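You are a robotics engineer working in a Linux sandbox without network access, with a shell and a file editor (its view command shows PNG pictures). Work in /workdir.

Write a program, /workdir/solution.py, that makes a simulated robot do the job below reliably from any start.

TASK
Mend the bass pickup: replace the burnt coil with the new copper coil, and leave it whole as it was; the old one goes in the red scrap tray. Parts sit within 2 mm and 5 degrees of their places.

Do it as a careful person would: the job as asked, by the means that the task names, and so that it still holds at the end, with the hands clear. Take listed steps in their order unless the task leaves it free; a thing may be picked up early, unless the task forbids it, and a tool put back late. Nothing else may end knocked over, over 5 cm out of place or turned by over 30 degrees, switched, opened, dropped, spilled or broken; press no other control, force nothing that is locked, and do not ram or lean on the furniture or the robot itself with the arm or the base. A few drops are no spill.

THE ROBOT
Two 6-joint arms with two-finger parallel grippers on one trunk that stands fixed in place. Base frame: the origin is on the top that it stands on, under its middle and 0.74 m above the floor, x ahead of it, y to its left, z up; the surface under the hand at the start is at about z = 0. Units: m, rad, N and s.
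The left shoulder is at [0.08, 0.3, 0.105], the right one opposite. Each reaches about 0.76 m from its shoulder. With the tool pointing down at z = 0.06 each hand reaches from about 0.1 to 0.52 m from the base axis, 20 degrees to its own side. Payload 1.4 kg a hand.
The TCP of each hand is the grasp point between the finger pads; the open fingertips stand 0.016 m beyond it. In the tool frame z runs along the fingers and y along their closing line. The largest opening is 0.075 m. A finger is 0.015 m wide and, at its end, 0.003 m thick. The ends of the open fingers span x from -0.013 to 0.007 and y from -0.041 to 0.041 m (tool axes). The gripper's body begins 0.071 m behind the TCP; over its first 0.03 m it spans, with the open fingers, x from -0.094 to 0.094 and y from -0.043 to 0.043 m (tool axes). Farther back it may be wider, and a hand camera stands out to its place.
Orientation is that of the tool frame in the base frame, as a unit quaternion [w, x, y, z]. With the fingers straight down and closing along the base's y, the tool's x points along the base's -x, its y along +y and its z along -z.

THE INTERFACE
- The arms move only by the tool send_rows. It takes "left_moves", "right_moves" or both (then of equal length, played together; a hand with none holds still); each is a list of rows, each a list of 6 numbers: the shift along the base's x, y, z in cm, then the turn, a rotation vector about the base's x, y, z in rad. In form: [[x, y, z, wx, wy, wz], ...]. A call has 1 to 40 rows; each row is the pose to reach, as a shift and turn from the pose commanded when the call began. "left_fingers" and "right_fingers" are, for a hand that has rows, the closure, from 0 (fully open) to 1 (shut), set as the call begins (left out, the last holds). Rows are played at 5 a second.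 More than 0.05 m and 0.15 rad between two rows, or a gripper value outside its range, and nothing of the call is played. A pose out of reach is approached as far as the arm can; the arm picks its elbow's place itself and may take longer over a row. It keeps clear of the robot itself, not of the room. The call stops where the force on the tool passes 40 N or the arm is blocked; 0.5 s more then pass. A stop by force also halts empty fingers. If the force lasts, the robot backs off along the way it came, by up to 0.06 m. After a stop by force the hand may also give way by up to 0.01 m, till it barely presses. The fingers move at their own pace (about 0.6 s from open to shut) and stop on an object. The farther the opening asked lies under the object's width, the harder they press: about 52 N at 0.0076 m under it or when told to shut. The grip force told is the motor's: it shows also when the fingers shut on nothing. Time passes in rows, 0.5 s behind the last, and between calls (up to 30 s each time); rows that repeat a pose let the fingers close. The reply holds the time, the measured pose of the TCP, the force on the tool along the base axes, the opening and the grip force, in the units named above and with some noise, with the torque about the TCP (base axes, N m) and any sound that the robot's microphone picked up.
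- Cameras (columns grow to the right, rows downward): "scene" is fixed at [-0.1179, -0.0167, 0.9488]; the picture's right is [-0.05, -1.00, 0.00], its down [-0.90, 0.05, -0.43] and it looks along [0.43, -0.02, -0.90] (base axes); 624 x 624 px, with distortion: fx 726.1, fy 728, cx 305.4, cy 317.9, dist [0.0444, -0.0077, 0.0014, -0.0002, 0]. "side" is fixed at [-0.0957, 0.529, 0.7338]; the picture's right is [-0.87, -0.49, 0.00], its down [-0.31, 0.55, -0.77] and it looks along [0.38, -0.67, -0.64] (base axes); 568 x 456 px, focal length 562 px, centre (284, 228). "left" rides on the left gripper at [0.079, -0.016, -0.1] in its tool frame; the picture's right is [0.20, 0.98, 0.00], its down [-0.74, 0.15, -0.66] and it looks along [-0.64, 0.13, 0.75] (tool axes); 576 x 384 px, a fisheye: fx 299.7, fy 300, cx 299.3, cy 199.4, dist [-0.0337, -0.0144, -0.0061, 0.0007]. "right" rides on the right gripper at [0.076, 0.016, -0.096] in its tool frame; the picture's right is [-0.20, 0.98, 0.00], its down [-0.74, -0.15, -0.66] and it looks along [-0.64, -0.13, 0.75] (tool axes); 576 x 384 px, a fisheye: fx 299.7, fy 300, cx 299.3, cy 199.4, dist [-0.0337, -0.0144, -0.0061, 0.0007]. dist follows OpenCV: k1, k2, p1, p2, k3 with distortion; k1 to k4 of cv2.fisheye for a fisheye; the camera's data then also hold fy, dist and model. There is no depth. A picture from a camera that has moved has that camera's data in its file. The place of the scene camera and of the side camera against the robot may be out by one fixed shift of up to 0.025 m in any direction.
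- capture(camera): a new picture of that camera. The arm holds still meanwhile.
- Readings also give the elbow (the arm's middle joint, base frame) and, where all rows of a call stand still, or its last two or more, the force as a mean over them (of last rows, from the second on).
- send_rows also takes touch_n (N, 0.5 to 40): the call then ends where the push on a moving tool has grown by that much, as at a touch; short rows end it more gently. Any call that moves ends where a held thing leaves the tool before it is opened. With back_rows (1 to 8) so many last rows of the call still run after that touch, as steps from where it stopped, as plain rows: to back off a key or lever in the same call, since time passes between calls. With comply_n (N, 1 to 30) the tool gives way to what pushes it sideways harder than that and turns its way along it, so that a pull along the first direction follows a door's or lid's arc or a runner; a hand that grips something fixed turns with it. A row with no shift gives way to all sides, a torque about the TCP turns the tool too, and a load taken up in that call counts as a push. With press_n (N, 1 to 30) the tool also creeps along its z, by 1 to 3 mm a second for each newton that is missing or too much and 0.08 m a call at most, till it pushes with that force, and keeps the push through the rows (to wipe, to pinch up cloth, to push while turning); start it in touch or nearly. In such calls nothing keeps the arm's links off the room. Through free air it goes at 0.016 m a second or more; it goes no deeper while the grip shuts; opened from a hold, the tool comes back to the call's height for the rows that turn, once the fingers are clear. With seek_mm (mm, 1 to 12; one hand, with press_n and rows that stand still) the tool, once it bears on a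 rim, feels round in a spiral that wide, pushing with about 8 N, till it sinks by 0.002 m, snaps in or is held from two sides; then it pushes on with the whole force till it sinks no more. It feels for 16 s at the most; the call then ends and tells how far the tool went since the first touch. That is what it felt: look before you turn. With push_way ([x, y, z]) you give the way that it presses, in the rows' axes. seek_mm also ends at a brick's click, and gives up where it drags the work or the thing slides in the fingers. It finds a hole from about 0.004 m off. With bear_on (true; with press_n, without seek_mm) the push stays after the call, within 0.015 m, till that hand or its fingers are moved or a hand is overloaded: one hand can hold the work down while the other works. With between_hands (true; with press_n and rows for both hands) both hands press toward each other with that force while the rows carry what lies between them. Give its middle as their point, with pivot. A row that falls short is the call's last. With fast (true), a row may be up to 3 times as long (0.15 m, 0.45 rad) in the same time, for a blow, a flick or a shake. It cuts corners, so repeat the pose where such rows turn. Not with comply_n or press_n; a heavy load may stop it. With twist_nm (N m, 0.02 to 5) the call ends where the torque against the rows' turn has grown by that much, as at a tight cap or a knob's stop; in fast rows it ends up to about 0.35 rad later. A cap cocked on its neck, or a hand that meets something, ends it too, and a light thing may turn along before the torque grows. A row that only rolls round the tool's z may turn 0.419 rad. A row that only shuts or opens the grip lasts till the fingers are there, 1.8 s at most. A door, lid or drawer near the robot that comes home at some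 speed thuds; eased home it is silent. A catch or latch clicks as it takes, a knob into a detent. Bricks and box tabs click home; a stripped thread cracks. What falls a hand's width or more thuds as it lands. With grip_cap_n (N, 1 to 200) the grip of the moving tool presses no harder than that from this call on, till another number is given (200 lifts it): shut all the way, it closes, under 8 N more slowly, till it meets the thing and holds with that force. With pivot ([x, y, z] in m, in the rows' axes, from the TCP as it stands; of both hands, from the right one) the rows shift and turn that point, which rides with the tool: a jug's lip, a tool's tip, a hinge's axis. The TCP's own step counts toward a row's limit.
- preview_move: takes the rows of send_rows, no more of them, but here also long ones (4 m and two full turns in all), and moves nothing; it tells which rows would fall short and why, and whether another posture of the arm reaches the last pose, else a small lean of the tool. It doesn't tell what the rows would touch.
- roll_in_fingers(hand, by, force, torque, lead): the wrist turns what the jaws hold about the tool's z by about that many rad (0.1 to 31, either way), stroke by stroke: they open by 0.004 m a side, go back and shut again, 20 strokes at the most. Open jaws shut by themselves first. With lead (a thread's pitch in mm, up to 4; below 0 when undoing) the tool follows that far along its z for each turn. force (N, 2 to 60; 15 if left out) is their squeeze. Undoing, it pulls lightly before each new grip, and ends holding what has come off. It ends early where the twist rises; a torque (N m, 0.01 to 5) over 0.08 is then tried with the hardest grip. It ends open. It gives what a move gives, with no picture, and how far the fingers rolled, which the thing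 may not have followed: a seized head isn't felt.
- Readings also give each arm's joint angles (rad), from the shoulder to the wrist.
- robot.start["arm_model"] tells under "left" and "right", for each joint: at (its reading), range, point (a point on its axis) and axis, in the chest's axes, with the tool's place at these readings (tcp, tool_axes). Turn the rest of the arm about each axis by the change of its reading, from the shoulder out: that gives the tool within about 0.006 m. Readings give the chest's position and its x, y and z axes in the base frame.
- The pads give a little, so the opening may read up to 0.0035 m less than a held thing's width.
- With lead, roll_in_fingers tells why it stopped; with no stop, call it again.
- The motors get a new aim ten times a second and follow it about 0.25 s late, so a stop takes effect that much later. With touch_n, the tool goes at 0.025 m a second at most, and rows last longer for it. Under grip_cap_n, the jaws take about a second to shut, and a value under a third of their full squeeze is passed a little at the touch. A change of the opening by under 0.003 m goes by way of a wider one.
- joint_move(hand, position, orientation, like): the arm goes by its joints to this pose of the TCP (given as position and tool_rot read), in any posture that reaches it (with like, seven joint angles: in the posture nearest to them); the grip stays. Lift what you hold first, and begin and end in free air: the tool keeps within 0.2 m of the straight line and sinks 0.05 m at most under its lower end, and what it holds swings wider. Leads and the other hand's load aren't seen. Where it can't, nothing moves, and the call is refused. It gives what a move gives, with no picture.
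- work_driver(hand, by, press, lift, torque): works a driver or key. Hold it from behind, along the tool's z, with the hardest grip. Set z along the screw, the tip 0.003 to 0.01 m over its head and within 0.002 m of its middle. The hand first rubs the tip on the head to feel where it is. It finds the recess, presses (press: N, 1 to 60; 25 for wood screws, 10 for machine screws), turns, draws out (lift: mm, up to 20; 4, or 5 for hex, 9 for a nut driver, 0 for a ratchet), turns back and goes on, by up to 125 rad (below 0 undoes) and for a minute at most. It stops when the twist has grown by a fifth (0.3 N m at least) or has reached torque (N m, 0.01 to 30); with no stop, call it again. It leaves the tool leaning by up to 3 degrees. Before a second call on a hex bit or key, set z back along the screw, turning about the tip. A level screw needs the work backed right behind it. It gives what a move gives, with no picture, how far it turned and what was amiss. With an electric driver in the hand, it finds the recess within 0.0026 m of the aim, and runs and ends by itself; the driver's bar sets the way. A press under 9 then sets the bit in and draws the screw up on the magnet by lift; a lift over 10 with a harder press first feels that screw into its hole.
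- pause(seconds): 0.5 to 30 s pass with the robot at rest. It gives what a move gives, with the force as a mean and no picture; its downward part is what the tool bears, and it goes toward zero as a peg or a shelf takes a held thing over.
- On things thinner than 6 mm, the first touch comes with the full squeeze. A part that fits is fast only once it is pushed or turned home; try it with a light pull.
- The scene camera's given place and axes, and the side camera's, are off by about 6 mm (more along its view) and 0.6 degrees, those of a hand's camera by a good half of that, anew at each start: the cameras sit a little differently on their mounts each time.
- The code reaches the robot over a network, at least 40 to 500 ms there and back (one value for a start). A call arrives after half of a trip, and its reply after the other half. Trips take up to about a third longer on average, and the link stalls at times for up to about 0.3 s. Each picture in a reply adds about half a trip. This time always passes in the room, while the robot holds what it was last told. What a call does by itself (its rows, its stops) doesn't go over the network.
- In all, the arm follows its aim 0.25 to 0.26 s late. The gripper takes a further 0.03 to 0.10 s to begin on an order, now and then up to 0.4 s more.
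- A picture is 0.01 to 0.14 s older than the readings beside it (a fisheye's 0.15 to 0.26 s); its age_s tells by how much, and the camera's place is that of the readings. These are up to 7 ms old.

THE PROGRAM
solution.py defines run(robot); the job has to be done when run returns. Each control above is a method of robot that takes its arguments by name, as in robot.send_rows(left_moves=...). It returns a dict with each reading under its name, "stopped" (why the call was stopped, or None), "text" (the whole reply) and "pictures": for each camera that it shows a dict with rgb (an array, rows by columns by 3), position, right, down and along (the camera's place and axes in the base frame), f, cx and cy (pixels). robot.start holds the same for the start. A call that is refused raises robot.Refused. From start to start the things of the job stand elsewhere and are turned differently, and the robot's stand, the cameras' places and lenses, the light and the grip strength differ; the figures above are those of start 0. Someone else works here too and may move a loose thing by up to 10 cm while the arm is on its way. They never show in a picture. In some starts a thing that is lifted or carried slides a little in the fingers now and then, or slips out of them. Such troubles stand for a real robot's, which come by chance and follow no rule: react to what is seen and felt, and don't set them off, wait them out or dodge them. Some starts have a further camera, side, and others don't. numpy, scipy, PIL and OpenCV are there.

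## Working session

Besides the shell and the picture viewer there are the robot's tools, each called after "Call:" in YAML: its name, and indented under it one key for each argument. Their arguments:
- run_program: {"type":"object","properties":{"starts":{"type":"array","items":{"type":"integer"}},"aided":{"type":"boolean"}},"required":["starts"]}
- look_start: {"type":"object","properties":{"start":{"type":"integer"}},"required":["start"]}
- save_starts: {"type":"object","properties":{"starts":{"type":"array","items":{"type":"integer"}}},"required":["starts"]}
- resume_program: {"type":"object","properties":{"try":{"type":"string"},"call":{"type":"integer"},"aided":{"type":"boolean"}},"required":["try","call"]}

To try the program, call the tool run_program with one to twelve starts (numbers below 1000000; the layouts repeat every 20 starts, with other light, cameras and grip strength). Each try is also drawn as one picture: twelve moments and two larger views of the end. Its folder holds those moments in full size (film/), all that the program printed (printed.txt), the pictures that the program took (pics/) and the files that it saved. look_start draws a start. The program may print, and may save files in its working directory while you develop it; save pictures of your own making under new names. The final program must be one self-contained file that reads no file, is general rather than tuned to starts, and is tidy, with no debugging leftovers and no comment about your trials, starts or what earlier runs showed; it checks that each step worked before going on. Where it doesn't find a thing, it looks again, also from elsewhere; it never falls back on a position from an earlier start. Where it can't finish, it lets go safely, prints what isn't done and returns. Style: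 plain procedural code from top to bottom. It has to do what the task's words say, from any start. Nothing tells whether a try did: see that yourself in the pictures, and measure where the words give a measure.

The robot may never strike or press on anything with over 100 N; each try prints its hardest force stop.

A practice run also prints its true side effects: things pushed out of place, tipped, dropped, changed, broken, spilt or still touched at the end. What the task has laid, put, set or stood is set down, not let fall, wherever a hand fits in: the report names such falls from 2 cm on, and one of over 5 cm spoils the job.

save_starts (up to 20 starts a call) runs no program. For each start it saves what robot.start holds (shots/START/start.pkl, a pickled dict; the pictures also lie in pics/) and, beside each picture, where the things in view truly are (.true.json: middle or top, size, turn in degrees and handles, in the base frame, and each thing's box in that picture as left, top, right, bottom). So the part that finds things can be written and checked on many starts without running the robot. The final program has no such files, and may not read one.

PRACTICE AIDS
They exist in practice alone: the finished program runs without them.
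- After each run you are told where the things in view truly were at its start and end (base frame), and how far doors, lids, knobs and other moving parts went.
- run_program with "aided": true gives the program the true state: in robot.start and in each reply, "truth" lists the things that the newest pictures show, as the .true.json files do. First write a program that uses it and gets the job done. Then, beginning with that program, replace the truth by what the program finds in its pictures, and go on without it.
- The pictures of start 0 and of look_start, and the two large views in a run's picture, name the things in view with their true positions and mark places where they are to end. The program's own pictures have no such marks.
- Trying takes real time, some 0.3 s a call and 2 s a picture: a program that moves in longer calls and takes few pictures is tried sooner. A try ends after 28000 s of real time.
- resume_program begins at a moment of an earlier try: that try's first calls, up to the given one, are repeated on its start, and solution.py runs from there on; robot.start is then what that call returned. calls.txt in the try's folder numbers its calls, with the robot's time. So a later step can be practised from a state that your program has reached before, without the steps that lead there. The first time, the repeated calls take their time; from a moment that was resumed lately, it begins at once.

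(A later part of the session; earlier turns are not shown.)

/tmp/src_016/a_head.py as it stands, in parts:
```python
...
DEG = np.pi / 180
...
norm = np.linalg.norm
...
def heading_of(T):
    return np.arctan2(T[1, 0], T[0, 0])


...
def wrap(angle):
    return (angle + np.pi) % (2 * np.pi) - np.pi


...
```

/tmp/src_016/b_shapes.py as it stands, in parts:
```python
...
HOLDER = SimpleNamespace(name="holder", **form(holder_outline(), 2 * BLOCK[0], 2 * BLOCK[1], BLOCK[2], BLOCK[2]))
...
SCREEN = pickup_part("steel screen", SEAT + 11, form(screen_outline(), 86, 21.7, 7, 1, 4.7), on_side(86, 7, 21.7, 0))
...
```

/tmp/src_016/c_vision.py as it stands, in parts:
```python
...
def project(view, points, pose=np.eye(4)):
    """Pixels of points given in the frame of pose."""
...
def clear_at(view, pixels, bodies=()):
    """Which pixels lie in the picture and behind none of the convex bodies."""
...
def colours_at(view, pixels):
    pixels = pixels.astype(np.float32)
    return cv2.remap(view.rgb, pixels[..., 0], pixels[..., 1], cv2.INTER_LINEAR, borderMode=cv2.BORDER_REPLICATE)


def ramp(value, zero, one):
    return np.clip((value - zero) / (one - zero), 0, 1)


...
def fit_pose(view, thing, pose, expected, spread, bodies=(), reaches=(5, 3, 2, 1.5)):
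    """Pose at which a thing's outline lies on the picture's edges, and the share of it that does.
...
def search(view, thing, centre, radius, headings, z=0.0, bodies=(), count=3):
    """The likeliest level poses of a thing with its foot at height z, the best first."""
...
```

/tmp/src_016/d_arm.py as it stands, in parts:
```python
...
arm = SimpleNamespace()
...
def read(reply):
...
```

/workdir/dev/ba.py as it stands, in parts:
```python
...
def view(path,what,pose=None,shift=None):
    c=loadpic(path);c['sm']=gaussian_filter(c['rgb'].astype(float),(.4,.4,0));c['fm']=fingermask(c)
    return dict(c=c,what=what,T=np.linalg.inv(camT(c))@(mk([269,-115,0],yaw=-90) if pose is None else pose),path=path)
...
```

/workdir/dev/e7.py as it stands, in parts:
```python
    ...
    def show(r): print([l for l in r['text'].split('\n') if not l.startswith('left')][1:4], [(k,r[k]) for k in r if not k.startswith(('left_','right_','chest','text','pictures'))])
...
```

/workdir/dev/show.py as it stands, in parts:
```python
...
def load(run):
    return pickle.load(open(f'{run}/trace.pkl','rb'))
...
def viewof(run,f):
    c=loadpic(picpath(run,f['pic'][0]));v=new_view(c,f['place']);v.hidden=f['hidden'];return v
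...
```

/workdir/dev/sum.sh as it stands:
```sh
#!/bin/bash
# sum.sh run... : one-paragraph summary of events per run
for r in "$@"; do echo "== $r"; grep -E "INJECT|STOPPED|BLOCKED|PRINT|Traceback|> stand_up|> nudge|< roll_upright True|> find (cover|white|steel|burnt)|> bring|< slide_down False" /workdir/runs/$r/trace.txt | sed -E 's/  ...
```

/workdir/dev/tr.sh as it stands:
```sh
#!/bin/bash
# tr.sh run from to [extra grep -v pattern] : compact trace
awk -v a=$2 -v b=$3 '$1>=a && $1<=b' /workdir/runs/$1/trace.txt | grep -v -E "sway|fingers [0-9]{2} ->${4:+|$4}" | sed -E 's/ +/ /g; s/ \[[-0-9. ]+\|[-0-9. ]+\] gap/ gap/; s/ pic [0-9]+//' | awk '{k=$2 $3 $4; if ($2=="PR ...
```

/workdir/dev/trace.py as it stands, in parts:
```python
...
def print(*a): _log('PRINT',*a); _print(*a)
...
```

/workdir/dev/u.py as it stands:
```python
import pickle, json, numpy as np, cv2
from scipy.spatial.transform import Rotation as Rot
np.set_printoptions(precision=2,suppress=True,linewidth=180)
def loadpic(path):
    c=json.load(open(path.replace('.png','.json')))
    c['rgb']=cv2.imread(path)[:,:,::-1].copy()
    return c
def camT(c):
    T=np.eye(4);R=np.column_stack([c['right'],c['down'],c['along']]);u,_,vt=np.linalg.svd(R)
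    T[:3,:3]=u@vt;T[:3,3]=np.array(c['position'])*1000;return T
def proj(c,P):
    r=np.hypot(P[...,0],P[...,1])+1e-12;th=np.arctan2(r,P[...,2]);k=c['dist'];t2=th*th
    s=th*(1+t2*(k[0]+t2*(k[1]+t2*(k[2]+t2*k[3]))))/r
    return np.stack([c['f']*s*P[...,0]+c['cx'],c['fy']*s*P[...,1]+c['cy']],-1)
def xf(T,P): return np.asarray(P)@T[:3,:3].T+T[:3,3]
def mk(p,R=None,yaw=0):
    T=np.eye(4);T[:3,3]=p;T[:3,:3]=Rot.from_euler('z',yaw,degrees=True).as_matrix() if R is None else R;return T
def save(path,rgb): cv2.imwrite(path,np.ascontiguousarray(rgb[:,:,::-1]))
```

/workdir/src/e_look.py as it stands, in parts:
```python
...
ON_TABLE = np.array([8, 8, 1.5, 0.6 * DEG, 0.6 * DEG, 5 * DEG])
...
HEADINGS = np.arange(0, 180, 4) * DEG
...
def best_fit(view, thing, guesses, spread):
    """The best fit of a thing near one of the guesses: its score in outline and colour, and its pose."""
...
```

```bash
cd /workdir && W=170 dev/tr.sh 017_start43 20 125; ls runs/017_start43
```

```text
 20 see scrap tray (334.7 -326.5 -0.3 h-0.7 t0.2) 86/99 57/89 48/89 true [334, -325, 13] 0.0 0
 20 < find True
 20 > find copper coil [8. 8. 1.5 0.01 0.01 0.09]
 21 see copper coil (136.0 -203.7 -15.1 h133.4 t0.1) 90/84/100 47/45/57 40/46/57 true [129, -169, 6] 133.0 0
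 22 move (153.1 -221.9 115.0 h-46.6 t0.0) gap 74.9 t 61
 23 see copper coil (133.5 -165.4 0.4 h133.2 t0.4) 80/63/100 49/51/84 44/42/78 true [129, -169, 6] 133.0 0
 23 < find True
 23 > bring cover park is_parked
 23 > take cover
 25 move (322.3 -163.3 80.0 h-90.4 t0.0) gap 46.4 t 69
 26 see holder (323.6 -165.4 -0.1 h-90.8 t0.2) 98/94 
 26 see cover (323.8 -165.0 24.7 h-90.7 t0.2) 94/100 rel[-0.28 0.21 24.81 | 0.0 0.0 0.1] true [319, -165, 39] -90.0 0
 27 move (323.6 -165.2 74.4 h-90.8 t0.0) gap 46.4 t 71
 28 move (323.6 -165.2 52.4 h-90.8 t0.0) gap 46.4 t 73
 30 fingers 0 -> 26.3
 31 move (323.6 -165.2 86.1 h-90.8 t0.0) gap 26.3 t 82
 32 see cover (323.4 -166.2 59.6 h-90.8 t0.9) rel[1.00 -0.13 59.66 | 0.0 -0.6 -0.0] grip[1.47 -0.64 -24.62 | 0.3 -0.7 -0.0] true [320, -164, 71] -90.0 0
 32 see cover (324.1 -163.1 56.8 h-90.6 t0.4) rel[-2.07 0.52 56.92 | -0.4 0.2 0.3] grip[-1.60 0.03 -27.36 | -0.1 0.2 0.2] true [320, -164, 71] -90.0 0
 32 > park view
 32 > set_down (221.1 -125.4 0.0 h-90.6 t0.0)
 33 move (221.0 -126.9 39.4 h-90.8 t0.2) gap 26.3 t 87
 34 see cover (219.5 -127.4 10.6 h-90.5 t0.8) grip[-1.44 0.04 -27.14 | -0.0 0.1 0.3] true [216, -131, 23] -90.0 1
 35 move (221.0 -126.8 25.1 h-90.9 t0.1) gap 26.3 t 90
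 38 move (219.9 -128.6 62.6 h-90.6 t0.6) gap 46.1 t 94
 38 < set_down True
 38 > locate cover
 39 see cover (220.0 -127.3 1.6 h-90.4 t0.3) 89/100 true [216, -131, 14] -90.0 0
 39 see cover* (220.7 -126.7 -2.2 h-90.6 t0.6) 77/100 true [216, -131, 14] -90.0 0
 39 see cover** (218.3 -127.4 1.8 h-90.2 t0.5) 34/100 true [216, -131, 14] -90.0 0
 39 > bring white coil park is_parked
 39 > take white coil
 41 move (323.6 -165.4 79.9 h-90.8 t0.0) gap 37.8 t 100
 42 see holder (322.9 -164.4 0.0 h-90.6 t0.1) 96/100 
 42 see white coil (323.6 -164.6 37.3 h-90.7 t0.4) 93/81/100 rel[0.14 0.75 37.24 | 0.1 -0.4 -0.1] true [319, -165, 44] -90.0 0
 43 move (322.9 -164.4 72.0 h-90.6 t0.0) gap 37.8 t 102
 44 move (322.9 -164.4 61.0 h-90.6 t0.0) gap 37.8 t 104
 46 fingers 0 -> 17.3
 47 move (322.9 -164.4 82.4 h-90.6 t0.0) gap 17.3 t 112
 48 see white coil (323.8 -162.6 59.2 h-90.6 t0.2) rel[-1.89 0.97 59.15 | -0.1 -0.3 0.0] grip[-1.50 -0.04 -23.21 | -0.1 -0.1 -0.1] true [320, -164, 66] -90.0 0
 48 > park view
 48 > set_down (407.9 -161.9 0.0 h-90.6 t0.0)
 48 INJECT white coil [-11. -15. 59.] [ 0. 0. -11.]
 49 move (307.2 -154.5 82.2 h-101.2 t0.3) gap 17.3 t 115
 51 move (307.0 -153.7 96.8 h-101.3 t0.4) gap 24.5 t 118
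 52 fingers 0 -> 0.0
 52 < set_down False
 53 > locate white coil
 54 see holder (322.2 -163.5 0.8 h-90.5 t0.2) 90/100 
 54 see white coil None 34/30/2 true [221, -146, 7] -120.0 180
 54 see white coil None 26/26/9 true [221, -146, 7] -120.0 180
 54 see white coil* None 30/7 true [221, -146, 7] -120.0 180
 55 move (302.8 -176.6 95.0 h-101.2 t0.0) gap 38.2 t 125
 56 see holder (324.1 -165.4 0.5 h-90.8 t0.2) 93/100 
 56 see white coil None 37/33/4 true [221, -146, 7] -120.0 180
 56 see white coil None 24/26/3 true [221, -146, 7] -120.0 180
 56 see white coil* None 31/8 true [221, -146, 7] -120.0 180
 56 see white coil (226.4 -144.8 0.3 h-120.6 t0.2) 70/90/100 51/50/82 48/51/81 true [221, -146, 7] -120.0 180
 56 see white coil* (226.8 -146.0 1.5 h59.4 t0.5) 74/89 60/79 57/76 true [221, -146, 7] -120.0 180
 56 > bring steel screen park is_parked
 56 > take steel screen
 58 move (324.0 -165.4 80.5 h-90.8 t0.0) gap 42.1 t 130
 59 see holder (322.6 -163.6 0.1 h-90.3 t0.2) 97/100 
 59 see steel screen (323.0 -163.0 35.3 h-90.5 t0.3) 88/100 rel[-0.61 0.50 35.19 | 0.1 -0.0 -0.2] true [319, -165, 40] -90.0 0
 60 move (322.5 -163.6 65.1 h-90.3 t0.0) gap 42.1 t 132
 61 move (322.5 -163.6 54.4 h-90.3 t0.0) gap 42.1 t 133
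 62 fingers 0 -> 20.9
 63 move (322.5 -163.6 76.2 h-90.3 t0.0) gap 20.9 t 138
 64 see steel screen (323.1 -162.5 58.4 h-90.7 t0.3) rel[-1.08 0.59 58.25 | -0.3 -0.3 -0.4] grip[-1.02 0.00 -17.74 | 0.1 -0.1 -0.0] true [319, -165, 62] -90.0 0
 64 > park view
 64 > set_down (407.6 -168.6 0.0 h-90.7 t0.0)
 65 move (407.6 -169.7 29.7 h-90.6 t0.1) gap 20.5 t 143
 66 see steel screen (407.6 -167.9 9.9 h-90.5 t1.6) grip[-1.46 0.15 -19.84 | 0.4 1.2 0.0] true [403, -169, 15] -90.0 1
 67 move (407.6 -169.7 17.9 h-90.7 t1.3) gap 20.5 t 145
 70 move (407.5 -169.2 42.3 h-90.8 t0.7) gap 41.4 t 149
 70 < set_down True
 70 > locate steel screen
 71 see steel screen (408.0 -168.7 -1.0 h-91.1 t0.5) 63/100 true [404, -170, 4] -91.0 0
 71 see steel screen* (410.9 -168.9 0.1 h-92.4 t0.7) 31/100 true [404, -170, 4] -91.0 0
 71 > bring burnt coil scrap is_scrapped
 71 > take burnt coil
 73 move (322.6 -163.6 80.1 h-90.3 t0.0) gap 41.4 t 154
 74 see holder (322.4 -162.7 0.1 h-90.4 t0.1) 97/100 
 74 see burnt coil (323.2 -162.9 26.4 h89.6 t0.2) 60/63/99 rel[0.09 0.83 26.27 | -0.0 0.2 0.0] true [319, -165, 31] -90.0 0
 75 move (322.4 -162.8 58.1 h-90.4 t0.0) gap 41.4 t 156
 76 move (322.4 -162.8 44.4 h-90.4 t0.0) gap 41.4 t 158
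 77 fingers 0 -> 20.2
 78 move (322.4 -162.8 78.9 h-90.4 t0.0) gap 20.2 t 163
 79 see burnt coil (323.0 -164.2 57.3 h-90.7 t0.3) rel[1.34 0.71 57.24 | -0.4 0.0 -0.3] grip[-0.12 -0.20 -20.86 | 0.0 0.3 0.1] true [319, -165, 63] -90.0 0
 79 > scrap view
 80 move (309.7 -326.2 64.0 h179.3 t0.0) gap 20.2 t 169
 81 see scrap tray (334.6 -326.1 -0.5 h-0.7 t0.4) 93/100 52/92 57/55 true [334, -325, 13] 0.0 0
 81 > set_down (334.6 -326.1 4.0 h179.3 t0.0)
 82 move (334.5 -326.3 36.9 h179.2 t0.3) gap 20.2 t 173
 83 see burnt coil (333.2 -325.7 16.2 h179.1 t0.4) grip[-0.17 -0.11 -20.91 | -0.0 0.2 0.0] true [331, -327, 23] 179.0 1
 84 move (334.5 -326.2 22.9 h179.3 t0.2) gap 20.2 t 175
 87 move (334.1 -327.3 49.7 h179.1 t0.4) gap 41.0 t 179
 87 < set_down True
 87 > locate burnt coil
 88 see burnt coil (334.2 -326.7 3.2 h179.3 t0.3) 73/62/97 true [332, -327, 10] 179.0 0
 88 see burnt coil* (332.7 -329.8 2.8 h179.1 t0.2) 49/91 true [332, -327, 10] 179.0 0
 88 > bring copper coil fit is_fitted
 88 > take copper coil
 89 > choose_grip copper coil
 90 < choose_grip (array([[ -0.68, -0.73, 0.01, 133
 91 move (133.5 -165.5 47.4 h133.2 t0.0) gap 41.0 t 188
 92 see copper coil (132.0 -164.4 0.9 h132.9 t0.1) 83/70/100 true [129, -169, 6] 133.0 0
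 92 see white coil (223.4 -141.7 0.7 h-120.1 t0.2) 91/73/100 true [221, -146, 7] -120.0 180
 92 see cover None 10/0 true [141, -126, 14] -64.0 0
 92 see cover None 42/68 31/75 14/66 true [141, -126, 14] -64.0 0
 93 move (132.0 -164.4 33.9 h132.9 t0.0) gap 40.7 t 191
 93 BLOCKED
 94 move (131.0 -163.1 71.7 h133.3 t0.9) gap 41.0 t 192
 94 > locate copper coil
 95 see copper coil (132.6 -164.5 0.5 h132.8 t0.2) 89/74/100 true [129, -169, 6] 133.0 0
 95 see copper coil* (130.7 -167.6 0.7 h133.0 t0.2) 59/89 true [129, -169, 6] 133.0 0
 95 > take copper coil
 96 > choose_grip copper coil
 97 < choose_grip (array([[ -0.68, -0.73, -0. , 132
 98 move (132.6 -164.5 47.5 h132.8 t0.0) gap 41.0 t 197
 99 see copper coil (132.6 -165.1 0.4 h132.7 t0.3) 84/71/100 true [129, -169, 6] 133.0 0
 99 see white coil (225.0 -142.5 0.0 h-120.7 t0.2) 88/76/100 true [221, -146, 7] -120.0 180
 99 see cover None 15/0 true [141, -126, 14] -64.0 0
 99 see cover (161.4 -156.7 0.6 h115.1 t0.2) 45/66 32/76 15/71 true [141, -126, 14] -64.0 0
100 move (132.6 -165.1 33.4 h132.7 t0.0) gap 40.7 t 200
100 BLOCKED
101 move (131.8 -165.1 70.8 h132.7 t0.7) gap 41.0 t 202
101 > locate copper coil
102 see copper coil (132.5 -164.2 0.4 h132.9 t0.3) 84/71/100 true [129, -169, 6] 133.0 0
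102 see copper coil* (130.6 -167.4 0.3 h132.9 t0.3) 54/89 true [129, -169, 6] 133.0 0
102 > take copper coil
103 > choose_grip copper coil
104 < choose_grip (array([[ -0.68, -0.73, -0. , 132
105 move (132.5 -164.2 47.4 h132.9 t0.0) gap 41.0 t 207
106 see copper coil (132.9 -164.3 -0.5 h132.8 t0.7) 89/77/100 true [129, -169, 6] 133.0 0
106 see white coil (224.9 -141.0 0.4 h-120.8 t0.2) 89/77/100 true [221, -146, 7] -120.0 180
106 see cover None 13/0 true [141, -126, 14] -64.0 0
106 see cover (161.8 -155.1 0.4 h115.3 t0.2) 51/79 34/92 20/66 true [141, -126, 14] -64.0 0
107 move (132.8 -164.2 32.5 h132.8 t0.0) gap 40.7 t 209
107 BLOCKED
108 move (129.5 -167.2 70.7 h132.9 t1.3) gap 41.0 t 211
108 > locate copper coil
109 see copper coil (133.0 -165.2 -0.8 h133.1 t1.1) 93/79/100 true [129, -169, 6] 133.0 0
109 see copper coil* (137.0 -162.4 -0.5 h132.9 t0.7) 37/89 true [129, -169, 6] 133.0 0
109 > take copper coil
110 > choose_grip copper coil
111 < choose_grip (array([[ -0.68, -0.73, -0.01, 132
112 move (132.9 -165.1 46.2 h133.1 t0.0) gap 40.7 t 216
113 see copper coil (133.5 -165.0 -1.4 h132.8 t1.2) 87/80/100 true [129, -169, 6] 133.0 0
113 see white coil (225.1 -141.3 0.4 h-120.9 t0.3) 88/77/100 true [221, -146, 7] -120.0 180
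113 see cover None 14/0 true [141, -125, 14] -64.0 0
113 see cover (162.0 -154.7 0.7 h115.3 t0.2) 49/79 20/75 16/72 true [141, -125, 14] -64.0 0
114 move (133.4 -164.9 31.6 h132.8 t0.0) gap 40.3 t 218
114 BLOCKED
115 move (129.1 -168.6 70.4 h133.3 t1.6) gap 41.0 t 220
115 > locate copper coil
116 see copper coil (133.1 -165.5 -1.3 h133.0 t1.4) 88/78/100 true [129, -169, 6] 133.0 0
116 see copper coil* (137.2 -162.7 -1.2 h132.9 t1.2) 36/91 true [129, -169, 6] 133.0 0
116 > take copper coil
117 > choose_grip copper coil
118 < choose_grip (array([[ -0.68, -0.73, -0.02, 133
119 move (133.0 -165.4 45.7 h133.0 t0.0) gap 40.7 t 225
120 see copper coil (133.5 -165.0 -1.0 h132.9 t1.2) 86/76/100 true [129, -169, 6] 133.0 0
120 see white coil (225.1 -141.5 0.5 h-120.9 t0.3) 89/77/100 true [221, -146, 7] -120.0 180
120 see cover None 15/0 true [142, -125, 14] -64.0 0
120 see cover (162.5 -154.6 0.4 h115.5 t0.2) 49/79 20/76 22/63 true [142, -125, 14] -64.0 0
121 move (133.4 -164.9 32.0 h132.9 t0.0) gap 40.3 t 228
121 BLOCKED
122 move (130.2 -167.9 70.6 h133.3 t1.1) gap 41.0 t 229
122 > locate copper coil
123 see copper coil (132.9 -165.2 -1.4 h133.1 t1.4) 90/79/100 true [129, -169, 6] 133.0 0
123 see copper coil* (137.0 -162.4 -0.8 h133.0 t1.2) 38/87 true [129, -169, 6] 133.0 0
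123 > take copper coil
124 > choose_grip copper coil
125 < choose_grip (array([[ -0.68, -0.73, -0.02, 132
calls.txt
film
film.png
pics
printed.txt
solution.py
trace.pkl
trace.txt
```

```bash
cd /workdir && W=190 dev/tr.sh 017_start43 145 160; grep -n "^150 \|^149 \|^151 " runs/017_start43/calls.txt | cut -c1-300; python3 - <<'E'
import pickle
F=pickle.load(open('/workdir/runs/017_start43/trace.pkl','rb'))
last=None
for f in F:
    for t in f['truth'] or []:
        if 'cover' in t['name'] and 'centre' in t:
            k=[round(c*1000) for c in t['centre']]
            if k!=last: print(f['pic'],k,t['yaw']); last=k
E
```

```text
145 > choose_grip copper coil
146 < choose_grip (array([[ -0.68, -0.73, -0.02, 133
147 move (133.0 -165.5 45.3 h133.1 t0.0) gap 41.0 t 262
148 see copper coil (132.5 -166.0 -1.6 h133.3 t1.4) 84/76/100 true [129, -169, 6] 133.0 0
148 see white coil (222.5 -141.6 1.3 h-120.2 t0.3) 88/77/100 true [221, -146, 7] -120.0 180
148 see cover None 10/0 true [147, -118, 14] -58.0 0
148 see cover (159.3 -129.8 1.2 h122.1 t0.4) 69/94 34/94 9/73 true [147, -118, 14] -58.0 0
150 TEXT ["right hand out of reach, approached as far as the arm can: row 1 (row 1: the arm would meet the robot's body; short by 0.008 m and 0.017 rad)"]
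150 move (130.2 -167.9 31.4 h133.3 t0.0) gap 37.1 t 265
150 BLOCKED
151 move (127.9 -170.1 54.8 h132.9 t1.2) gap 37.1 t 267
151 > locate copper coil
152 see copper coil (131.0 -166.6 -1.0 h133.2 t1.5) 85/78/100 true [128, -171, 6] 133.0 0
152 see copper coil* (135.6 -164.0 -1.3 h132.9 t1.4) 45/92 true [128, -171, 6] 133.0 0
152 > take copper coil
153 > choose_grip copper coil
154 < choose_grip (array([[ -0.68, -0.73, -0.02, 130
155 move (130.9 -166.5 51.0 h133.2 t0.0) gap 41.0 t 272
156 see copper coil (131.0 -167.3 -1.3 h132.9 t1.3) 83/77/100 true [128, -171, 6] 133.0 0
156 see white coil (222.8 -141.9 1.5 h-120.2 t0.5) 86/75/100 true [221, -146, 7] -120.0 180
156 see cover (159.8 -129.8 1.4 h121.8 t0.5) 69/92 true [147, -118, 14] -58.0 0
157 move (130.9 -167.3 31.7 h132.9 t0.0) gap 41.0 t 274
159 move (130.9 -167.3 18.0 h132.9 t0.0) gap 41.0 t 279
160 fingers 0 -> 20.2
149:149 263.9 s send_rows
150:150 265.0 s send_rows
151:151 266.7 s send_rows
(1, 'scene') [319, -165, 39] -90.0
(32, 'right') [320, -164, 71] -90.0
(34, 'right') [216, -131, 23] -90.0
(39, 'right') [216, -131, 14] -90.0
(54, 'right') [141, -126, 14] -64.0
(113, 'right') [141, -125, 14] -64.0
(116, 'right') [142, -125, 14] -64.0
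(123, 'right') [142, -124, 14] -64.0
(137, 'right') [142, -123, 14] -63.0
(144, 'right') [142, -122, 14] -63.0
(148, 'right') [147, -118, 14] -58.0
(264, 'right') [147, -117, 52] -58.0
(266, 'right') [319, -165, 67] -90.0
(270, 'right') [319, -166, 69] -90.0
(274, 'right') [318, -165, 69] -90.0
(278, 'right') [319, -165, 70] -90.0
(285, 'right') [319, -166, 40] -90.0
(289, 'right') [319, -165, 40] -90.0
```

```bash
cd /workdir && dev/sum.sh 017_start31 017_start28 017_start25; grep "see steel screen " runs/017_start31/trace.txt | sed -E 's/ +/ /g' | cut -c1-150 | head -40
```

```text
== 017_start31
21 cover park | 37 white park | 52 screen park | 60 INJECT screen [18. 22. 59.] | 68 > stand_up screen | 79 burnt scrap | 97 copper fit | 108 INJECT copper [ -4. -20. 59.] | 120 > nudge copper | 188 screen fit | 272 PRINT Stopped: the screen could not  | 
== 017_start28
23 cover park | 31 INJECT cover [-11. 15. 59.] | 39 > stand_up cover | 57 < roll_upright True | 59 > stand_up cover | 77 < roll_upright True | 79 white park | 94 screen park | 109 burnt scrap | 127 copper fit | 136 INJECT copper [ 13. -29. 55.] | 172 screen fit | 182 INJECT screen [ 8. 43. 41.] | 197 PRINT The screen is not in the finge | (x4) 249 < slide_down False | (x4) 306 PRINT The screen is not in the finge | (x2) 337 < slide_down False | (x4) 387 PRINT The screen is not in the finge | (x2) 426 < slide_down False | (x4) 491 PRINT Stopped: the screen could not  | 
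== 017_start25
23 cover park | 32 INJECT cover [ -4. -44. 40.] | 40 > stand_up cover | 62 < roll_upright True | 64 > stand_up cover | 84 < roll_upright True | 86 > stand_up cover | 117 < roll_upright True | 119 > stand_up cover | 139 < roll_upright True | 143 > stand_up cover | 165 < roll_upright True | 169 white park | 184 screen park | 194 INJECT screen [16. 17. 59.] | 202 > stand_up screen | (x2) 220 PRINT The screen is not in the finge | 224 > stand_up screen | (x2) 245 PRINT The screen is not in the finge | 256 > stand_up screen | (x2) 271 > nudge screen | 274 BLOCKED | 279 > stand_up screen | 285 > nudge screen | 288 BLOCKED | 297 > nudge screen | 316 PRINT The screen is not in the finge | 320 > stand_up screen | 329 PRINT The screen is not in the finge | 333 PRINT Stopped: the screen could not  | 
 55 see steel screen pic 55 (275.7 -116.2 34.9 h-90.5 t0.2) 75/100 rel[-0.33 -0.39 35.31 | 0.0 0.1 0.1] true [269, -115, 39] -90.0 0
 60 see steel screen pic 60 (276.9 -115.3 58.8 h-90.7 t1.2) rel[-1.37 0.86 59.24 | 0.5 1.0 -0.2] grip[-0.28 -0.04 -17.72 | 0.0 0.8 -0.2] true [270, -1
 66 see steel screen pic 66 None 32/2 true [333, -142, 4] -116.0 0
 66 see steel screen pic 66 None 16/31 true [333, -142, 4] -116.0 0
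 68 see steel screen pic 68 None 57/3 true [333, -142, 4] -116.0 0
 68 see steel screen pic 68 None 16/39 true [333, -142, 4] -116.0 0
 68 see steel screen pic 68 None 27/100 19/100 14/100 true [333, -142, 4] -116.0 0
 68 see steel screen pic 68 None 28/100 28/100 28/100 true [333, -142, 4] -116.0 0
 75 see steel screen pic 75 None 25/30 true [333, -142, 4] -116.0 0
 77 see steel screen pic 77 None 22/29 true [333, -142, 4] -116.0 0
 77 see steel screen pic 77 None 28/98 18/100 15/100 true [333, -142, 4] -116.0 0
 77 see steel screen pic 77 (197.0 -181.4 0.8 h-1.8 t29.4) 33/100 32/100 32/100 true [333, -142, 4] -116.0 0
 79 see steel screen pic 79 None 32/13 true [333, -142, 4] -116.0 0
 79 see steel screen pic 79 (341.8 -144.4 -0.1 h63.1 t0.1) 75/100 48/93 15/100 true [333, -142, 4] -116.0 0
101 see steel screen pic 101 (339.1 -143.8 -0.8 h63.1 t0.0) 60/100 true [333, -142, 4] -116.0 0
120 see steel screen pic 120 (340.3 -141.7 -1.6 h64.6 t0.1) 44/93 true [333, -142, 4] -116.0 0
120 see steel screen pic 120 (337.5 -141.1 0.0 h68.8 t0.1) 35/92 26/100 20/100 true [333, -142, 4] -116.0 0
133 see steel screen pic 133 (339.2 -142.3 -1.1 h62.7 t0.2) 42/92 true [333, -142, 4] -116.0 0
133 see steel screen pic 133 (338.8 -142.7 -0.5 h62.5 t0.2) 42/91 36/100 13/100 true [333, -142, 4] -116.0 0
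192 see steel screen pic 192 (339.6 -145.7 -1.1 h63.1 t0.1) 48/100 true [333, -142, 4] -116.0 0
192 see steel screen pic 192 (339.5 -145.8 -0.5 h63.0 t0.1) 46/100 13/100 10/100 true [333, -142, 4] -116.0 0
193 see steel screen pic 193 (339.6 -145.5 -0.9 h63.1 t0.2) 49/100 true [333, -142, 4] -116.0 0
195 see steel screen pic 195 (340.7 -145.9 -1.0 h62.9 t0.2) 63/100 true [333, -142, 4] -116.0 0
199 see steel screen pic 199 (338.8 -143.5 -1.7 h63.2 t0.2) 51/100 true [333, -142, 4] -116.0 0
199 see steel screen pic 199 None 18/100 11/100 8/100 true [333, -142, 4] -116.0 0
200 see steel screen pic 200 (338.9 -143.5 -1.5 h63.4 t0.2) 48/100 true [333, -142, 4] -116.0 0
202 see steel screen pic 202 (340.6 -146.3 -0.4 h62.8 t0.2) 54/100 true [333, -142, 4] -116.0 0
202 see steel screen pic 202 (340.5 -146.3 -0.1 h62.8 t0.2) 53/100 26/100 22/100 true [333, -142, 4] -116.0 0
202 see steel screen pic 202 (339.9 -147.3 1.9 h62.7 t2.5) 58/100 55/100 47/100 true [333, -142, 4] -116.0 0
206 see steel screen pic 206 (338.1 -144.4 0.8 h63.2 t2.3) 38/100 true [333, -142, 4] -116.0 0
206 see steel screen pic 206 None 13/100 10/100 10/100 true [333, -142, 4] -116.0 0
207 see steel screen pic 207 (338.3 -144.4 0.4 h63.3 t2.4) 38/100 true [333, -142, 4] -116.0 0
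209 see steel screen pic 209 (339.5 -146.4 1.6 h62.9 t2.3) 68/100 true [333, -142, 4] -116.0 0
213 see steel screen pic 213 (338.4 -144.6 0.0 h63.2 t2.3) 40/100 true [333, -142, 4] -116.0 0
213 see steel screen pic 213 None 22/100 9/100 7/100 true [333, -142, 4] -116.0 0
214 see steel screen pic 214 (338.6 -144.5 -0.4 h63.2 t2.3) 44/100 true [333, -142, 4] -116.0 0
216 see steel screen pic 216 (339.7 -146.5 1.3 h63.1 t2.3) 61/100 true [333, -142, 4] -116.0 0
220 see steel screen pic 220 (338.7 -144.7 -1.2 h63.2 t2.5) 49/100 true [333, -142, 4] -116.0 0
220 see steel screen pic 220 None 11/100 10/100 9/100 true [333, -142, 4] -116.0 0
221 see steel screen pic 221 (338.8 -144.6 -0.8 h63.3 t2.4) 48/100 true [333, -142, 4] -116.0 0
```

```bash
cd /workdir && cat dev/lib.py | head -60; python3 dev/show.py 017_start31 2 2 140,40,460,300 192:screen 199:screen 195:screen 79:screen
```

```text
import sys, pickle, json, glob, time
sys.path.insert(0,'/workdir/dev')
exec(''.join(open(f).read() for f in sorted(glob.glob('/workdir/src/[a-z]_*.py'))))
from u import loadpic, save
np.set_printoptions(precision=2,suppress=True,linewidth=200)
def overlay(view,items,crop=None,sc=2.5,text=''):
    crop=crop or (0,0,*view.size)
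    im=cv2.resize(view.rgb[crop[1]:crop[3],crop[0]:crop[2]].clip(0,255).astype(np.uint8),None,fx=sc,fy=sc,interpolation=cv2.INTER_CUBIC)
    for thing,pose,bodies in items:
        f=measure_edges(view,thing,pose,bodies,1.5)
        if f is None: continue
        uv=project(view,f[0],pose);miss=((uv-f[1])*f[2]).sum(1)
        for p,m,w in zip(uv,miss,f[3]):
            cv2.circle(im,tuple((((p-crop[:2]+.5)*sc-.5)*16).round().astype(int)),12,(0,255,0) if abs(m)<.7 and w>.1 else (255,0,0),-1,cv2.LINE_AA,4)
    cv2.putText(im,text,(3,14),0,.45,(255,255,0))
    return im
def sheet(ims,cols,out='/tmp/a.png'):
    ims=list(ims)
    while len(ims)%cols: ims.append(ims[0]*0)
    save(out,np.vstack([np.hstack(ims[i:i+cols]) for i in range(0,len(ims),cols)]))
```

View /tmp/a.png

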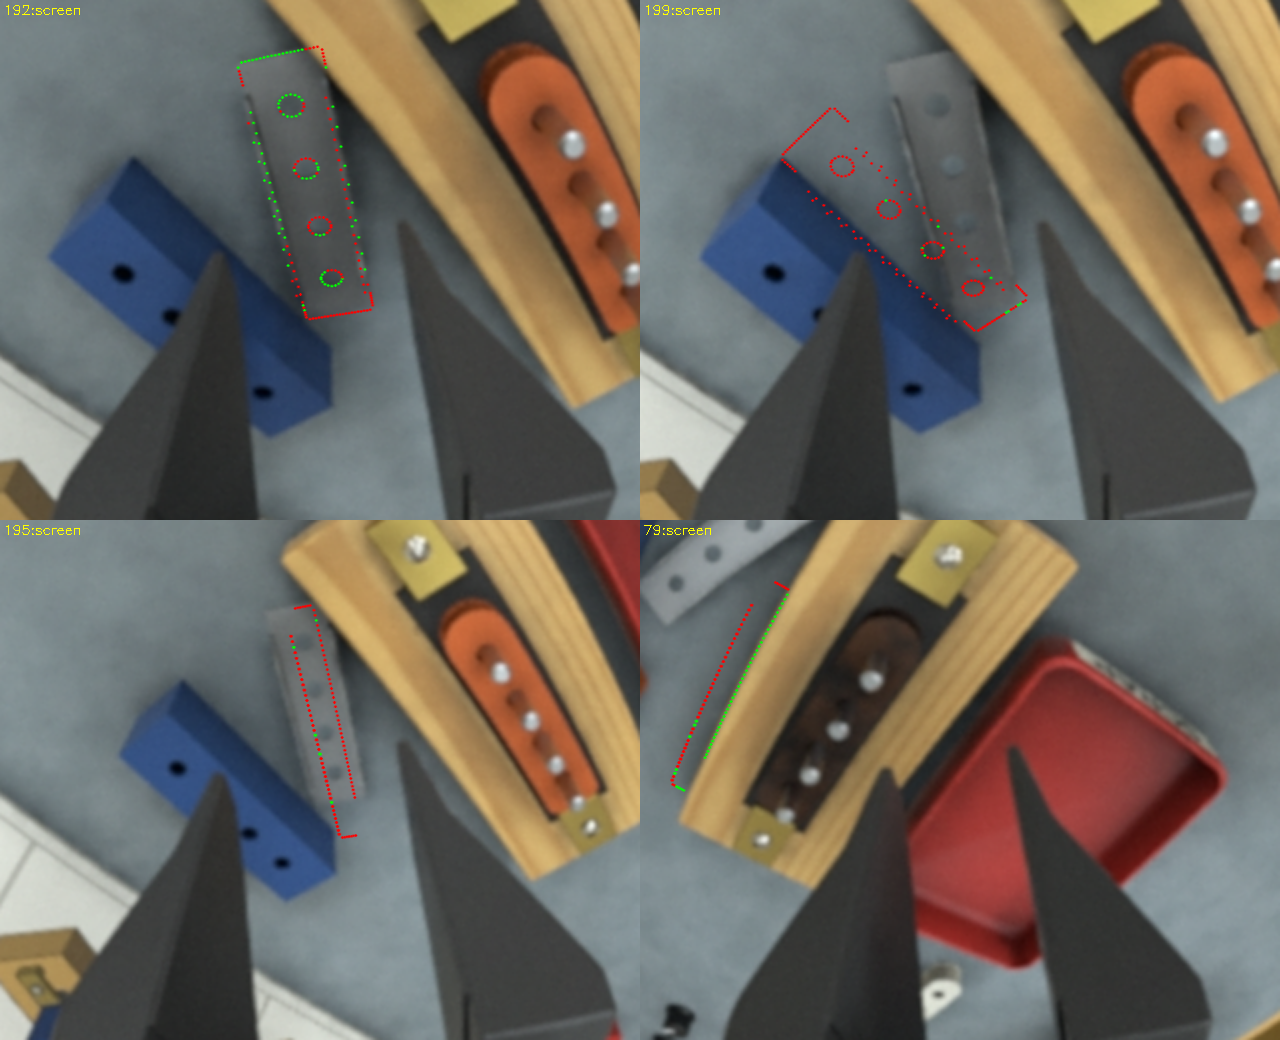

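```bash
cd /workdir && cat > dev/screen_col.py <<'E'
exec(open('/workdir/dev/show.py').read().split("if __name__")[0])
rows=[]
for run in sorted(glob.glob('/workdir/runs/01[3-7]_*')):
    try: F=load(run)
    except Exception: continue
    seen=set()
    for f in F:
        if f['thing']!='steel screen' or f['pose'] is None or f.get('toppled') or f['held']=='steel screen' or f['pic'][1]!='right' or f['pic'][0] in seen: continue
        t=[t for t in f['truth'] or [] if 'screen' in t['name']]
        if not t or t[0]['tilt']>3 or t[0]['centre'][2]>0.006: continue
        if norm(np.array(t[0]['centre'][:2])*1000-f['pose'][:2,3])>14 or abs(f['pose'][2,3])>4: continue
        seen.add(f['pic'][0])
        if len(seen)>6: break
        v=viewof(run,f)
        def rel(pts):
            px=project(v,[pts],f['pose']);ok=clear_at(v,px)[0]
            r=np.log((colours_at(v,px)[0][ok]+4)/v.table)
            return np.median(np.c_[r[:,1],r[:,0]-r[:,2]],axis=0)
        i=rel([(x,y,1) for x in np.linspace(-38,38,20) for y in (-5.5,5.5)]);o=rel([(x,y,0) for x in np.linspace(-38,38,20) for y in (-20,20)])
        pose,share=fit_pose(v,SCREEN,f['pose'],f['pose'],ON_TABLE,(),(2,1.5))
        rows.append((run,f['pic'][0],v,f['pose']))
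        print(run[-11:],f['pic'][0],'z%d'%f['tool'][2,3],'table',v.table.round(),'in',i,'out',o,'d',i-o,'%.2f'%share)
pickle.dump(rows,open('/tmp/screen_rows.pkl','wb'))
E
python3 dev/screen_col.py | awk 'NR%2==0' | sed -E 's/ +/ /g' | cut -c1-130; python3 - <<'E'
import json,glob
for f in sorted(glob.glob('/workdir/shots/*/pics/*scene*.true.json'))[:20]:
    d=json.load(open(f)); d=d if isinstance(d,list) else d.get('things',d)
    print(f.split('/')[3],[t['name'] for t in d])
E
```

```text
013_start11 139 z45 table [111. 122. 129.] in [-0.45 0.11] out [-0.13 0.01] d [-0.32 0.11] 0.62
/013_start2 129 z44 table [ 92. 101. 109.] in [-0.32 0.09] out [-0.13 -0.01] d [-0.19 0.1 ] 0.65
/013_start5 142 z45 table [110. 114. 115.] in [-0.39 0.09] out [-0.1 -0.01] d [-0.3 0.11] 0.68
/013_start7 113 z91 table [99. 99. 98.] in [-0.05 0.04] out [-0.08 -0.02] d [0.03 0.06] 0.66
014_start14 159 z43 table [123. 122. 120.] in [-0.39 0.08] out [-0.14 -0. ] d [-0.25 0.09] 0.68
/014_start6 69 z42 table [ 98. 105. 108.] in [-0.39 0.06] out [-0.09 0. ] d [-0.29 0.06] 0.75
015_start12 68 z42 table [107. 113. 109.] in [-0.39 0.08] out [-0.14 -0. ] d [-0.25 0.08] 0.69
015_start13 68 z37 table [100. 103. 108.] in [-0.56 0.1 ] out [-0.12 -0.01] d [-0.44 0.11] 0.79
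015_start15 88 z94 table [112. 111. 105.] in [-0. 0.04] out [-0.29 -0.02] d [0.29 0.06] 0.80
015_start15 259 z96 table [121. 121. 114.] in [0.12 0.04] out [-0.47 0. ] d [0.6 0.03] 0.82
015_start15 269 z43 table [104. 104. 99.] in [0.17 0.05] out [-0.21 0.01] d [0.38 0.03] 0.89
015_start16 69 z39 table [109. 121. 126.] in [-0.42 0.1 ] out [-0.08 -0. ] d [-0.33 0.1 ] 0.67
015_start17 68 z42 table [106. 113. 116.] in [-0.42 0.07] out [-0.14 -0. ] d [-0.28 0.08] 0.71
/015_start9 70 z36 table [ 97. 108. 109.] in [-0.59 0.08] out [-0.08 -0. ] d [-0.51 0.08] 0.75
016_start21 131 z94 table [114. 126. 143.] in [0.29 0.07] out [-0.34 0.1 ] d [ 0.63 -0.03] 0.83
016_start21 204 z97 table [109. 120. 136.] in [0.41 0.06] out [-0.2 -0.02] d [0.61 0.08] 0.84
016_start21 219 z39 table [106. 118. 134.] in [-0.3 0.1] out [-0.29 0.01] d [-0.01 0.09] 0.82
016_start26 113 z43 table [107. 112. 112.] in [-0.43 0.11] out [-0.13 0.01] d [-0.3 0.1] 0.74
016_start26 249 z39 table [107. 111. 109.] in [-0.45 0.07] out [-0.23 0.03] d [-0.22 0.04] 0.72
016_start27 98 z42 table [106. 113. 115.] in [-0.49 0.09] out [-0.11 0.01] d [-0.38 0.08] 0.66
016_start34 82 z96 table [ 91. 99. 103.] in [0.32 0.04] out [-0.11 0. ] d [0.43 0.04] 0.86
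016_start34 157 z98 table [ 95. 104. 106.] in [0.13 0.04] out [-0.04 0.79] d [ 0.17 -0.75] 0.74
016_start34 169 z95 table [ 98. 106. 109.] in [-0.08 0.06] out [-0.17 -0.01] d [0.09 0.06] 0.80
016_start43 70 z45 table [90. 96. 99.] in [-0.41 0.1 ] out [-0.13 -0. ] d [-0.28 0.1 ] 0.75
016_start43 136 z94 table [92. 97. 99.] in [-0.15 0.06] out [-0.08 0.66] d [-0.08 -0.61] 0.78
016_start43 148 z96 table [104. 109. 113.] in [-0.1 0.05] out [-0.23 -0.03] d [0.13 0.08] 0.79
017_start21 258 z96 table [107. 118. 134.] in [0.24 0.07] out [-0.08 0.75] d [ 0.32 -0.68] 0.79
017_start21 334 z43 table [101. 111. 125.] in [-0.56 -0.01] out [-0.37 0. ] d [-0.19 -0.01] 0.39
017_start21 340 z43 table [104. 115. 129.] in [-0.27 0.08] out [0.03 0.17] d [-0.29 -0.09] 0.80
017_start28 109 z40 table [119. 131. 143.] in [-0.52 0.1 ] out [-0.3 0.02] d [-0.22 0.08] 0.62
017_start31 79 z96 table [114. 124. 126.] in [0.28 0.03] out [-0.14 -0.03] d [0.42 0.06] 0.76
017_start31 120 z71 table [105. 112. 113.] in [0.01 0.02] out [-0.03 -0.05] d [0.04 0.08] 0.45
017_start31 192 z46 table [111. 121. 124.] in [-0.36 0.07] out [-0.23 -0.03] d [-0.12 0.1 ] 0.48
017_start43 71 z41 table [ 99. 104. 107.] in [-0.41 0.08] out [-0.14 -0.02] d [-0.28 0.1 ] 0.64
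017_start43 189 z88 table [ 95. 101. 104.] in [0.04 0.05] out [-0.1 -0.01] d [0.14 0.06] 0.82
017_start43 208 z91 table [ 93. 98. 101.] in [-0.11 0.09] out [-0.06 0.42] d [-0.04 -0.33] 0.62
0 ['copper coil', 'white taped coil', 'blue pickup cover', 'scrap', 'valve shield', 'valve shield', 'valve shield', 'green pilot jewel', 'valve shield', 'red scrap tray', 'pointer knob', 'red fuse cap', 'pointer knob', 'red patch plug', 'pointer knob', 'pointer knob']
1 ['copper coil', 'white taped coil', 'blue pickup cover', 'scrap', 'valve shield', 'valve shield', 'valve shield', 'green pilot jewel', 'valve shield', 'pointer knob', 'red fuse cap', 'pointer knob', 'red patch plug', 'pointer knob', 'pointer knob', 'red patch plug']
10 ['copper coil', 'white taped coil', 'blue pickup cover', 'scrap', 'valve shield', 'valve shield', 'valve shield', 'green pilot jewel', 'valve shield', 'red scrap tray', 'pointer knob', 'red fuse cap', 'pointer knob', 'red patch plug', 'pointer knob', 'pointer knob']
11 ['copper coil', 'white taped coil', 'blue pickup cover', 'scrap', 'valve shield', 'valve shield', 'valve shield', 'green pilot jewel', 'valve shield', 'pointer knob', 'red fuse cap', 'pointer knob', 'red patch plug', 'pointer knob', 'pointer knob', 'red patch plug']
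12 ['copper coil', 'white taped coil', 'blue pickup cover', 'scrap', 'valve shield', 'valve shield', 'valve shield', 'red scrap tray', 'red fuse cap', 'green pilot jewel', 'pointer knob', 'valve shield', 'pointer knob', 'pointer knob', 'red patch plug', 'pointer knob']
13 ['copper coil', 'blue pickup cover', 'scrap', 'valve shield', 'valve shield', 'valve shield', 'green pilot jewel', 'valve shield', 'red scrap tray', 'pointer knob', 'red fuse cap', 'pointer knob', 'red patch plug', 'pointer knob', 'pointer knob', 'red patch plug']
14 ['copper coil', 'blue pickup cover', 'scrap', 'valve shield', 'valve shield', 'valve shield', 'green pilot jewel', 'valve shield', 'red scrap tray', 'pointer knob', 'red fuse cap', 'pointer knob', 'red patch plug', 'pickup leaflet', 'pointer knob', 'pointer knob']
15 ['copper coil', 'white taped coil', 'blue pickup cover', 'scrap', 'valve shield', 'valve shield', 'valve shield', 'green pilot jewel', 'valve shield', 'red scrap tray', 'pointer knob', 'red fuse cap', 'pointer knob', 'red patch plug', 'pointer knob', 'pointer knob']
16 ['copper coil', 'white taped coil', 'blue pickup cover', 'scrap', 'valve shield', 'red scrap tray', 'green pilot jewel', 'valve shield', 'valve shield', 'pointer knob', 'amplifier chassis', 'pointer knob', 'pointer knob', 'valve shield', 'red patch plug', 'red fuse cap']
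17 ['copper coil', 'white taped coil', 'blue pickup cover', 'scrap', 'valve shield', 'valve shield', 'valve shield', 'green pilot jewel', 'valve shield', 'red scrap tray', 'pointer knob', 'red fuse cap', 'pointer knob', 'red patch plug', 'pointer knob', 'pointer knob']
18 ['copper coil', 'white taped coil', 'blue pickup cover', 'scrap', 'valve shield', 'valve shield', 'valve shield', 'green pilot jewel', 'valve shield', 'red scrap tray', 'pointer knob', 'red fuse cap', 'pointer knob', 'red patch plug', 'pointer knob', 'pointer knob']
19 ['copper coil', 'white taped coil', 'blue pickup cover', 'scrap', 'valve shield', 'valve shield', 'valve shield', 'red fuse cap', 'green pilot jewel', 'red scrap tray', 'pointer knob', 'valve shield', 'pointer knob', 'pointer knob', 'red patch plug', 'pointer knob']
2 ['copper coil', 'white taped coil', 'blue pickup cover', 'scrap', 'amplifier chassis', 'red scrap tray', 'pointer knob', 'green pilot jewel', 'pointer knob', 'valve shield', 'pointer knob', 'pointer knob', 'valve shield', 'valve shield', 'red patch plug', 'pointer knob']
3 ['copper coil', 'white taped coil', 'blue pickup cover', 'scrap', 'valve shield', 'valve shield', 'green pilot jewel', 'red scrap tray', 'valve shield', 'pointer knob', 'valve shield', 'pointer knob', 'red fuse cap', 'pointer knob', 'pointer knob', 'pointer knob']
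4 ['copper coil', 'blue pickup cover', 'scrap', 'valve shield', 'valve shield', 'valve shield', 'green pilot jewel', 'valve shield', 'red scrap tray', 'pointer knob', 'red fuse cap', 'pointer knob', 'red patch plug', 'pointer knob', 'red patch plug', 'pointer knob']
5 ['copper coil', 'blue pickup cover', 'scrap', 'valve shield', 'valve shield', 'valve shield', 'green pilot jewel', 'valve shield', 'red scrap tray', 'pointer knob', 'red fuse cap', 'pointer knob', 'red patch plug', 'pointer knob', 'red patch plug', 'pointer knob']
6 ['copper coil', 'white taped coil', 'blue pickup cover', 'scrap', 'valve shield', 'valve shield', 'green pilot jewel', 'red scrap tray', 'valve shield', 'pointer knob', 'valve shield', 'pointer knob', 'red fuse cap', 'pointer knob', 'pointer knob', 'pointer knob']
7 ['copper coil', 'white taped coil', 'blue pickup cover', 'scrap', 'valve shield', 'valve shield', 'valve shield', 'green pilot jewel', 'valve shield', 'red scrap tray', 'pointer knob', 'red fuse cap', 'pointer knob', 'red patch plug', 'pickup leaflet', 'pointer knob']
8 ['copper coil', 'white taped coil', 'blue pickup cover', 'scrap', 'amplifier chassis', 'red scrap tray', 'valve shield', 'green pilot jewel', 'valve shield', 'pointer knob', 'valve shield', 'pickup leaflet', 'pointer knob', 'pointer knob', 'amplifier leaflet', 'valve shield']
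9 ['copper coil', 'blue pickup cover', 'scrap', 'valve shield', 'valve shield', 'valve shield', 'green pilot jewel', 'valve shield', 'red scrap tray', 'pointer knob', 'red fuse cap', 'pointer knob', 'red patch plug', 'pointer knob', 'pointer knob', 'red patch plug']
```

```bash
cd /workdir && cat > dev/screen_eval.py <<'E'
exec(open('/workdir/dev/show.py').read().split("if __name__")[0])
import os
rng=np.random.default_rng(0)
if not os.path.exists('/tmp/screen_set.pkl'):
    S=[]
    for run in sorted(glob.glob('/workdir/runs/01[3-7]_*')):
        try: F=load(run)
        except Exception: continue
        seen=set();pos=[];neg=[]
        for f in F:
            if f['held'] or f['pic'][1]!='right' or f['pic'][0] in seen or f['holder'] is None or f['pic'][0]<20: continue
            seen.add(f['pic'][0])
            t=[t for t in f['truth'] or [] if 'screen' in t['name']]
            if t and t[0]['centre'][2]<0.006 and t[0]['tilt']<3:
                c=np.array(t[0]['centre'][:2])*1000
                if norm(c-f['tool'][:2,3])<50: pos.append((f,c,t[0]['yaw']))
            elif not t or t[0]['centre'][2]>0.03: neg.append((f,None,None))
        n=14 if 'start31' in run else 3
        for L,k in((pos,n),(neg,2)):
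            for i in rng.permutation(len(L))[:k]:
                f,c,yaw=L[i];S.append((run[-11:],f['pic'][0],viewof(run,f),c,yaw,f['tool'],f['holder']))
    pickle.dump(S,open('/tmp/screen_set.pkl','wb'))
S=pickle.load(open('/tmp/screen_set.pkl','rb'))
arm.held=None
if len(sys.argv)>1: exec(open(sys.argv[1]).read())
P=[];N=[];M=[]
for run,pic,v,c,yaw,tool,holder in S:
    HOLDER.pose=holder
    g=search(v,SCREEN,tool[:2,3]+[15,-10],110,HEADINGS,0,[])
    sc,pose=best_fit(v,SCREEN,g,ON_TABLE)
    if c is None: N.append(sc)
    elif pose is not None and norm(pose[:2,3]-c)<13 and abs(wrap(2*(heading_of(pose)-yaw*DEG)))<10*DEG: P.append(sc)
    else: M.append((run,pic,round(sc,2)))
print('pos',len(P),np.sort(P)[:16],np.median(P));print('neg',len(N),np.sort(N)[-10:]);print('missed',M)
E
time python3 dev/screen_eval.py
cat > /tmp/v1.py <<'E'
_l=likeness
def likeness(view,colours,thing):
    if thing is not SCREEN: return _l(view,colours,thing)
    r=np.log((np.maximum(colours,0)+4)/view.table);d=r[...,0]-r[...,2]
    return ramp(d,-0.03,0.04)*ramp(d,0.4,0.25)*ramp(r[...,1],-1.2,-0.9)
E
python3 dev/screen_eval.py /tmp/v1.py
```

```text
pos 27 [0.31 0.57 0.6  0.6  0.6  0.62 0.62 0.69 0.7  0.74 0.74 0.75 0.76 0.77 0.79 0.8 ] 0.7718594126922171
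neg 62 [0.35 0.35 0.35 0.35 0.36 0.37 0.38 0.4  0.41 0.43]
missed [('/013_start2', 68, 0.13), ('/013_start2', 129, 0.25), ('/013_start4', 73, 0.22), ('/013_start4', 150, 0.24), ('/013_start5', 142, 0.51), ('/013_start7', 117, 0.31), ('/013_start7', 113, 0.27), ('/013_start7', 111, 0.31), ('014_start14', 159, 0.25), ('/014_start6', 69, 0.18), ('015_start12', 112, 0.61), ('015_start12', 68, 0.24), ('015_start12', 115, 0.24), ('015_start16', 131, 0.15), ('015_start16', 69, 0.19), ('015_start17', 68, 0.26), ('015_start17', 115, 0.25), ('015_start19', 67, 0.7), ('015_start19', 117, 0.71), ('016_start21', 294, 0.73), ('016_start26', 237, 0.33), ('016_start26', 152, 0.16), ('016_start26', 217, 0.24), ('016_start27', 98, 0.13), ('016_start27', 252, 0.12), ('016_start38', 92, 0.28), ('016_start38', 130, 0.27), ('016_start38', 201, 0.3), ('017_start21', 353, 0.33), ('017_start24', 172, 0.22), ('017_start24', 69, 0.22), ('017_start28', 176, 0.24), ('017_start28', 109, 0.26), ('017_start31', 263, 0.12), ('017_start31', 220, 0.12), ('017_start31', 192, 0.15), ('017_start31', 249, 0.12), ('017_start31', 207, 0.12), ('017_start31', 214, 0.22), ('017_start31', 200, 0.13), ('017_start31', 241, 0.11), ('017_start31', 255, 0.11), ('017_start31', 234, 0.13), ('017_start31', 269, 0.14), ('017_start43', 71, 0.29)]
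pos 53 [0.4  0.41 0.43 0.43 0.43 0.43 0.44 0.44 0.45 0.46 0.48 0.57 0.59 0.6  0.6  0.62] 0.6681704523796732
neg 62 [0.36 0.36 0.36 0.37 0.37 0.38 0.38 0.39 0.4  0.41]
missed [('/013_start2', 68, 0.21), ('/013_start4', 73, 0.7), ('/013_start4', 150, 0.71), ('/013_start7', 117, 0.28), ('/013_start7', 111, 0.28), ('015_start12', 112, 0.61), ('015_start12', 68, 0.69), ('015_start12', 115, 0.72), ('015_start19', 67, 0.7), ('015_start19', 117, 0.71), ('016_start21', 294, 0.73), ('016_start26', 237, 0.74), ('016_start26', 152, 0.71), ('016_start26', 217, 0.77), ('016_start38', 92, 0.66), ('016_start38', 130, 0.27), ('016_start38', 201, 0.73), ('017_start24', 172, 0.66), ('017_start24', 69, 0.64)]
real	0m50.488s
user	0m49.152s
sys	0m1.420s
```

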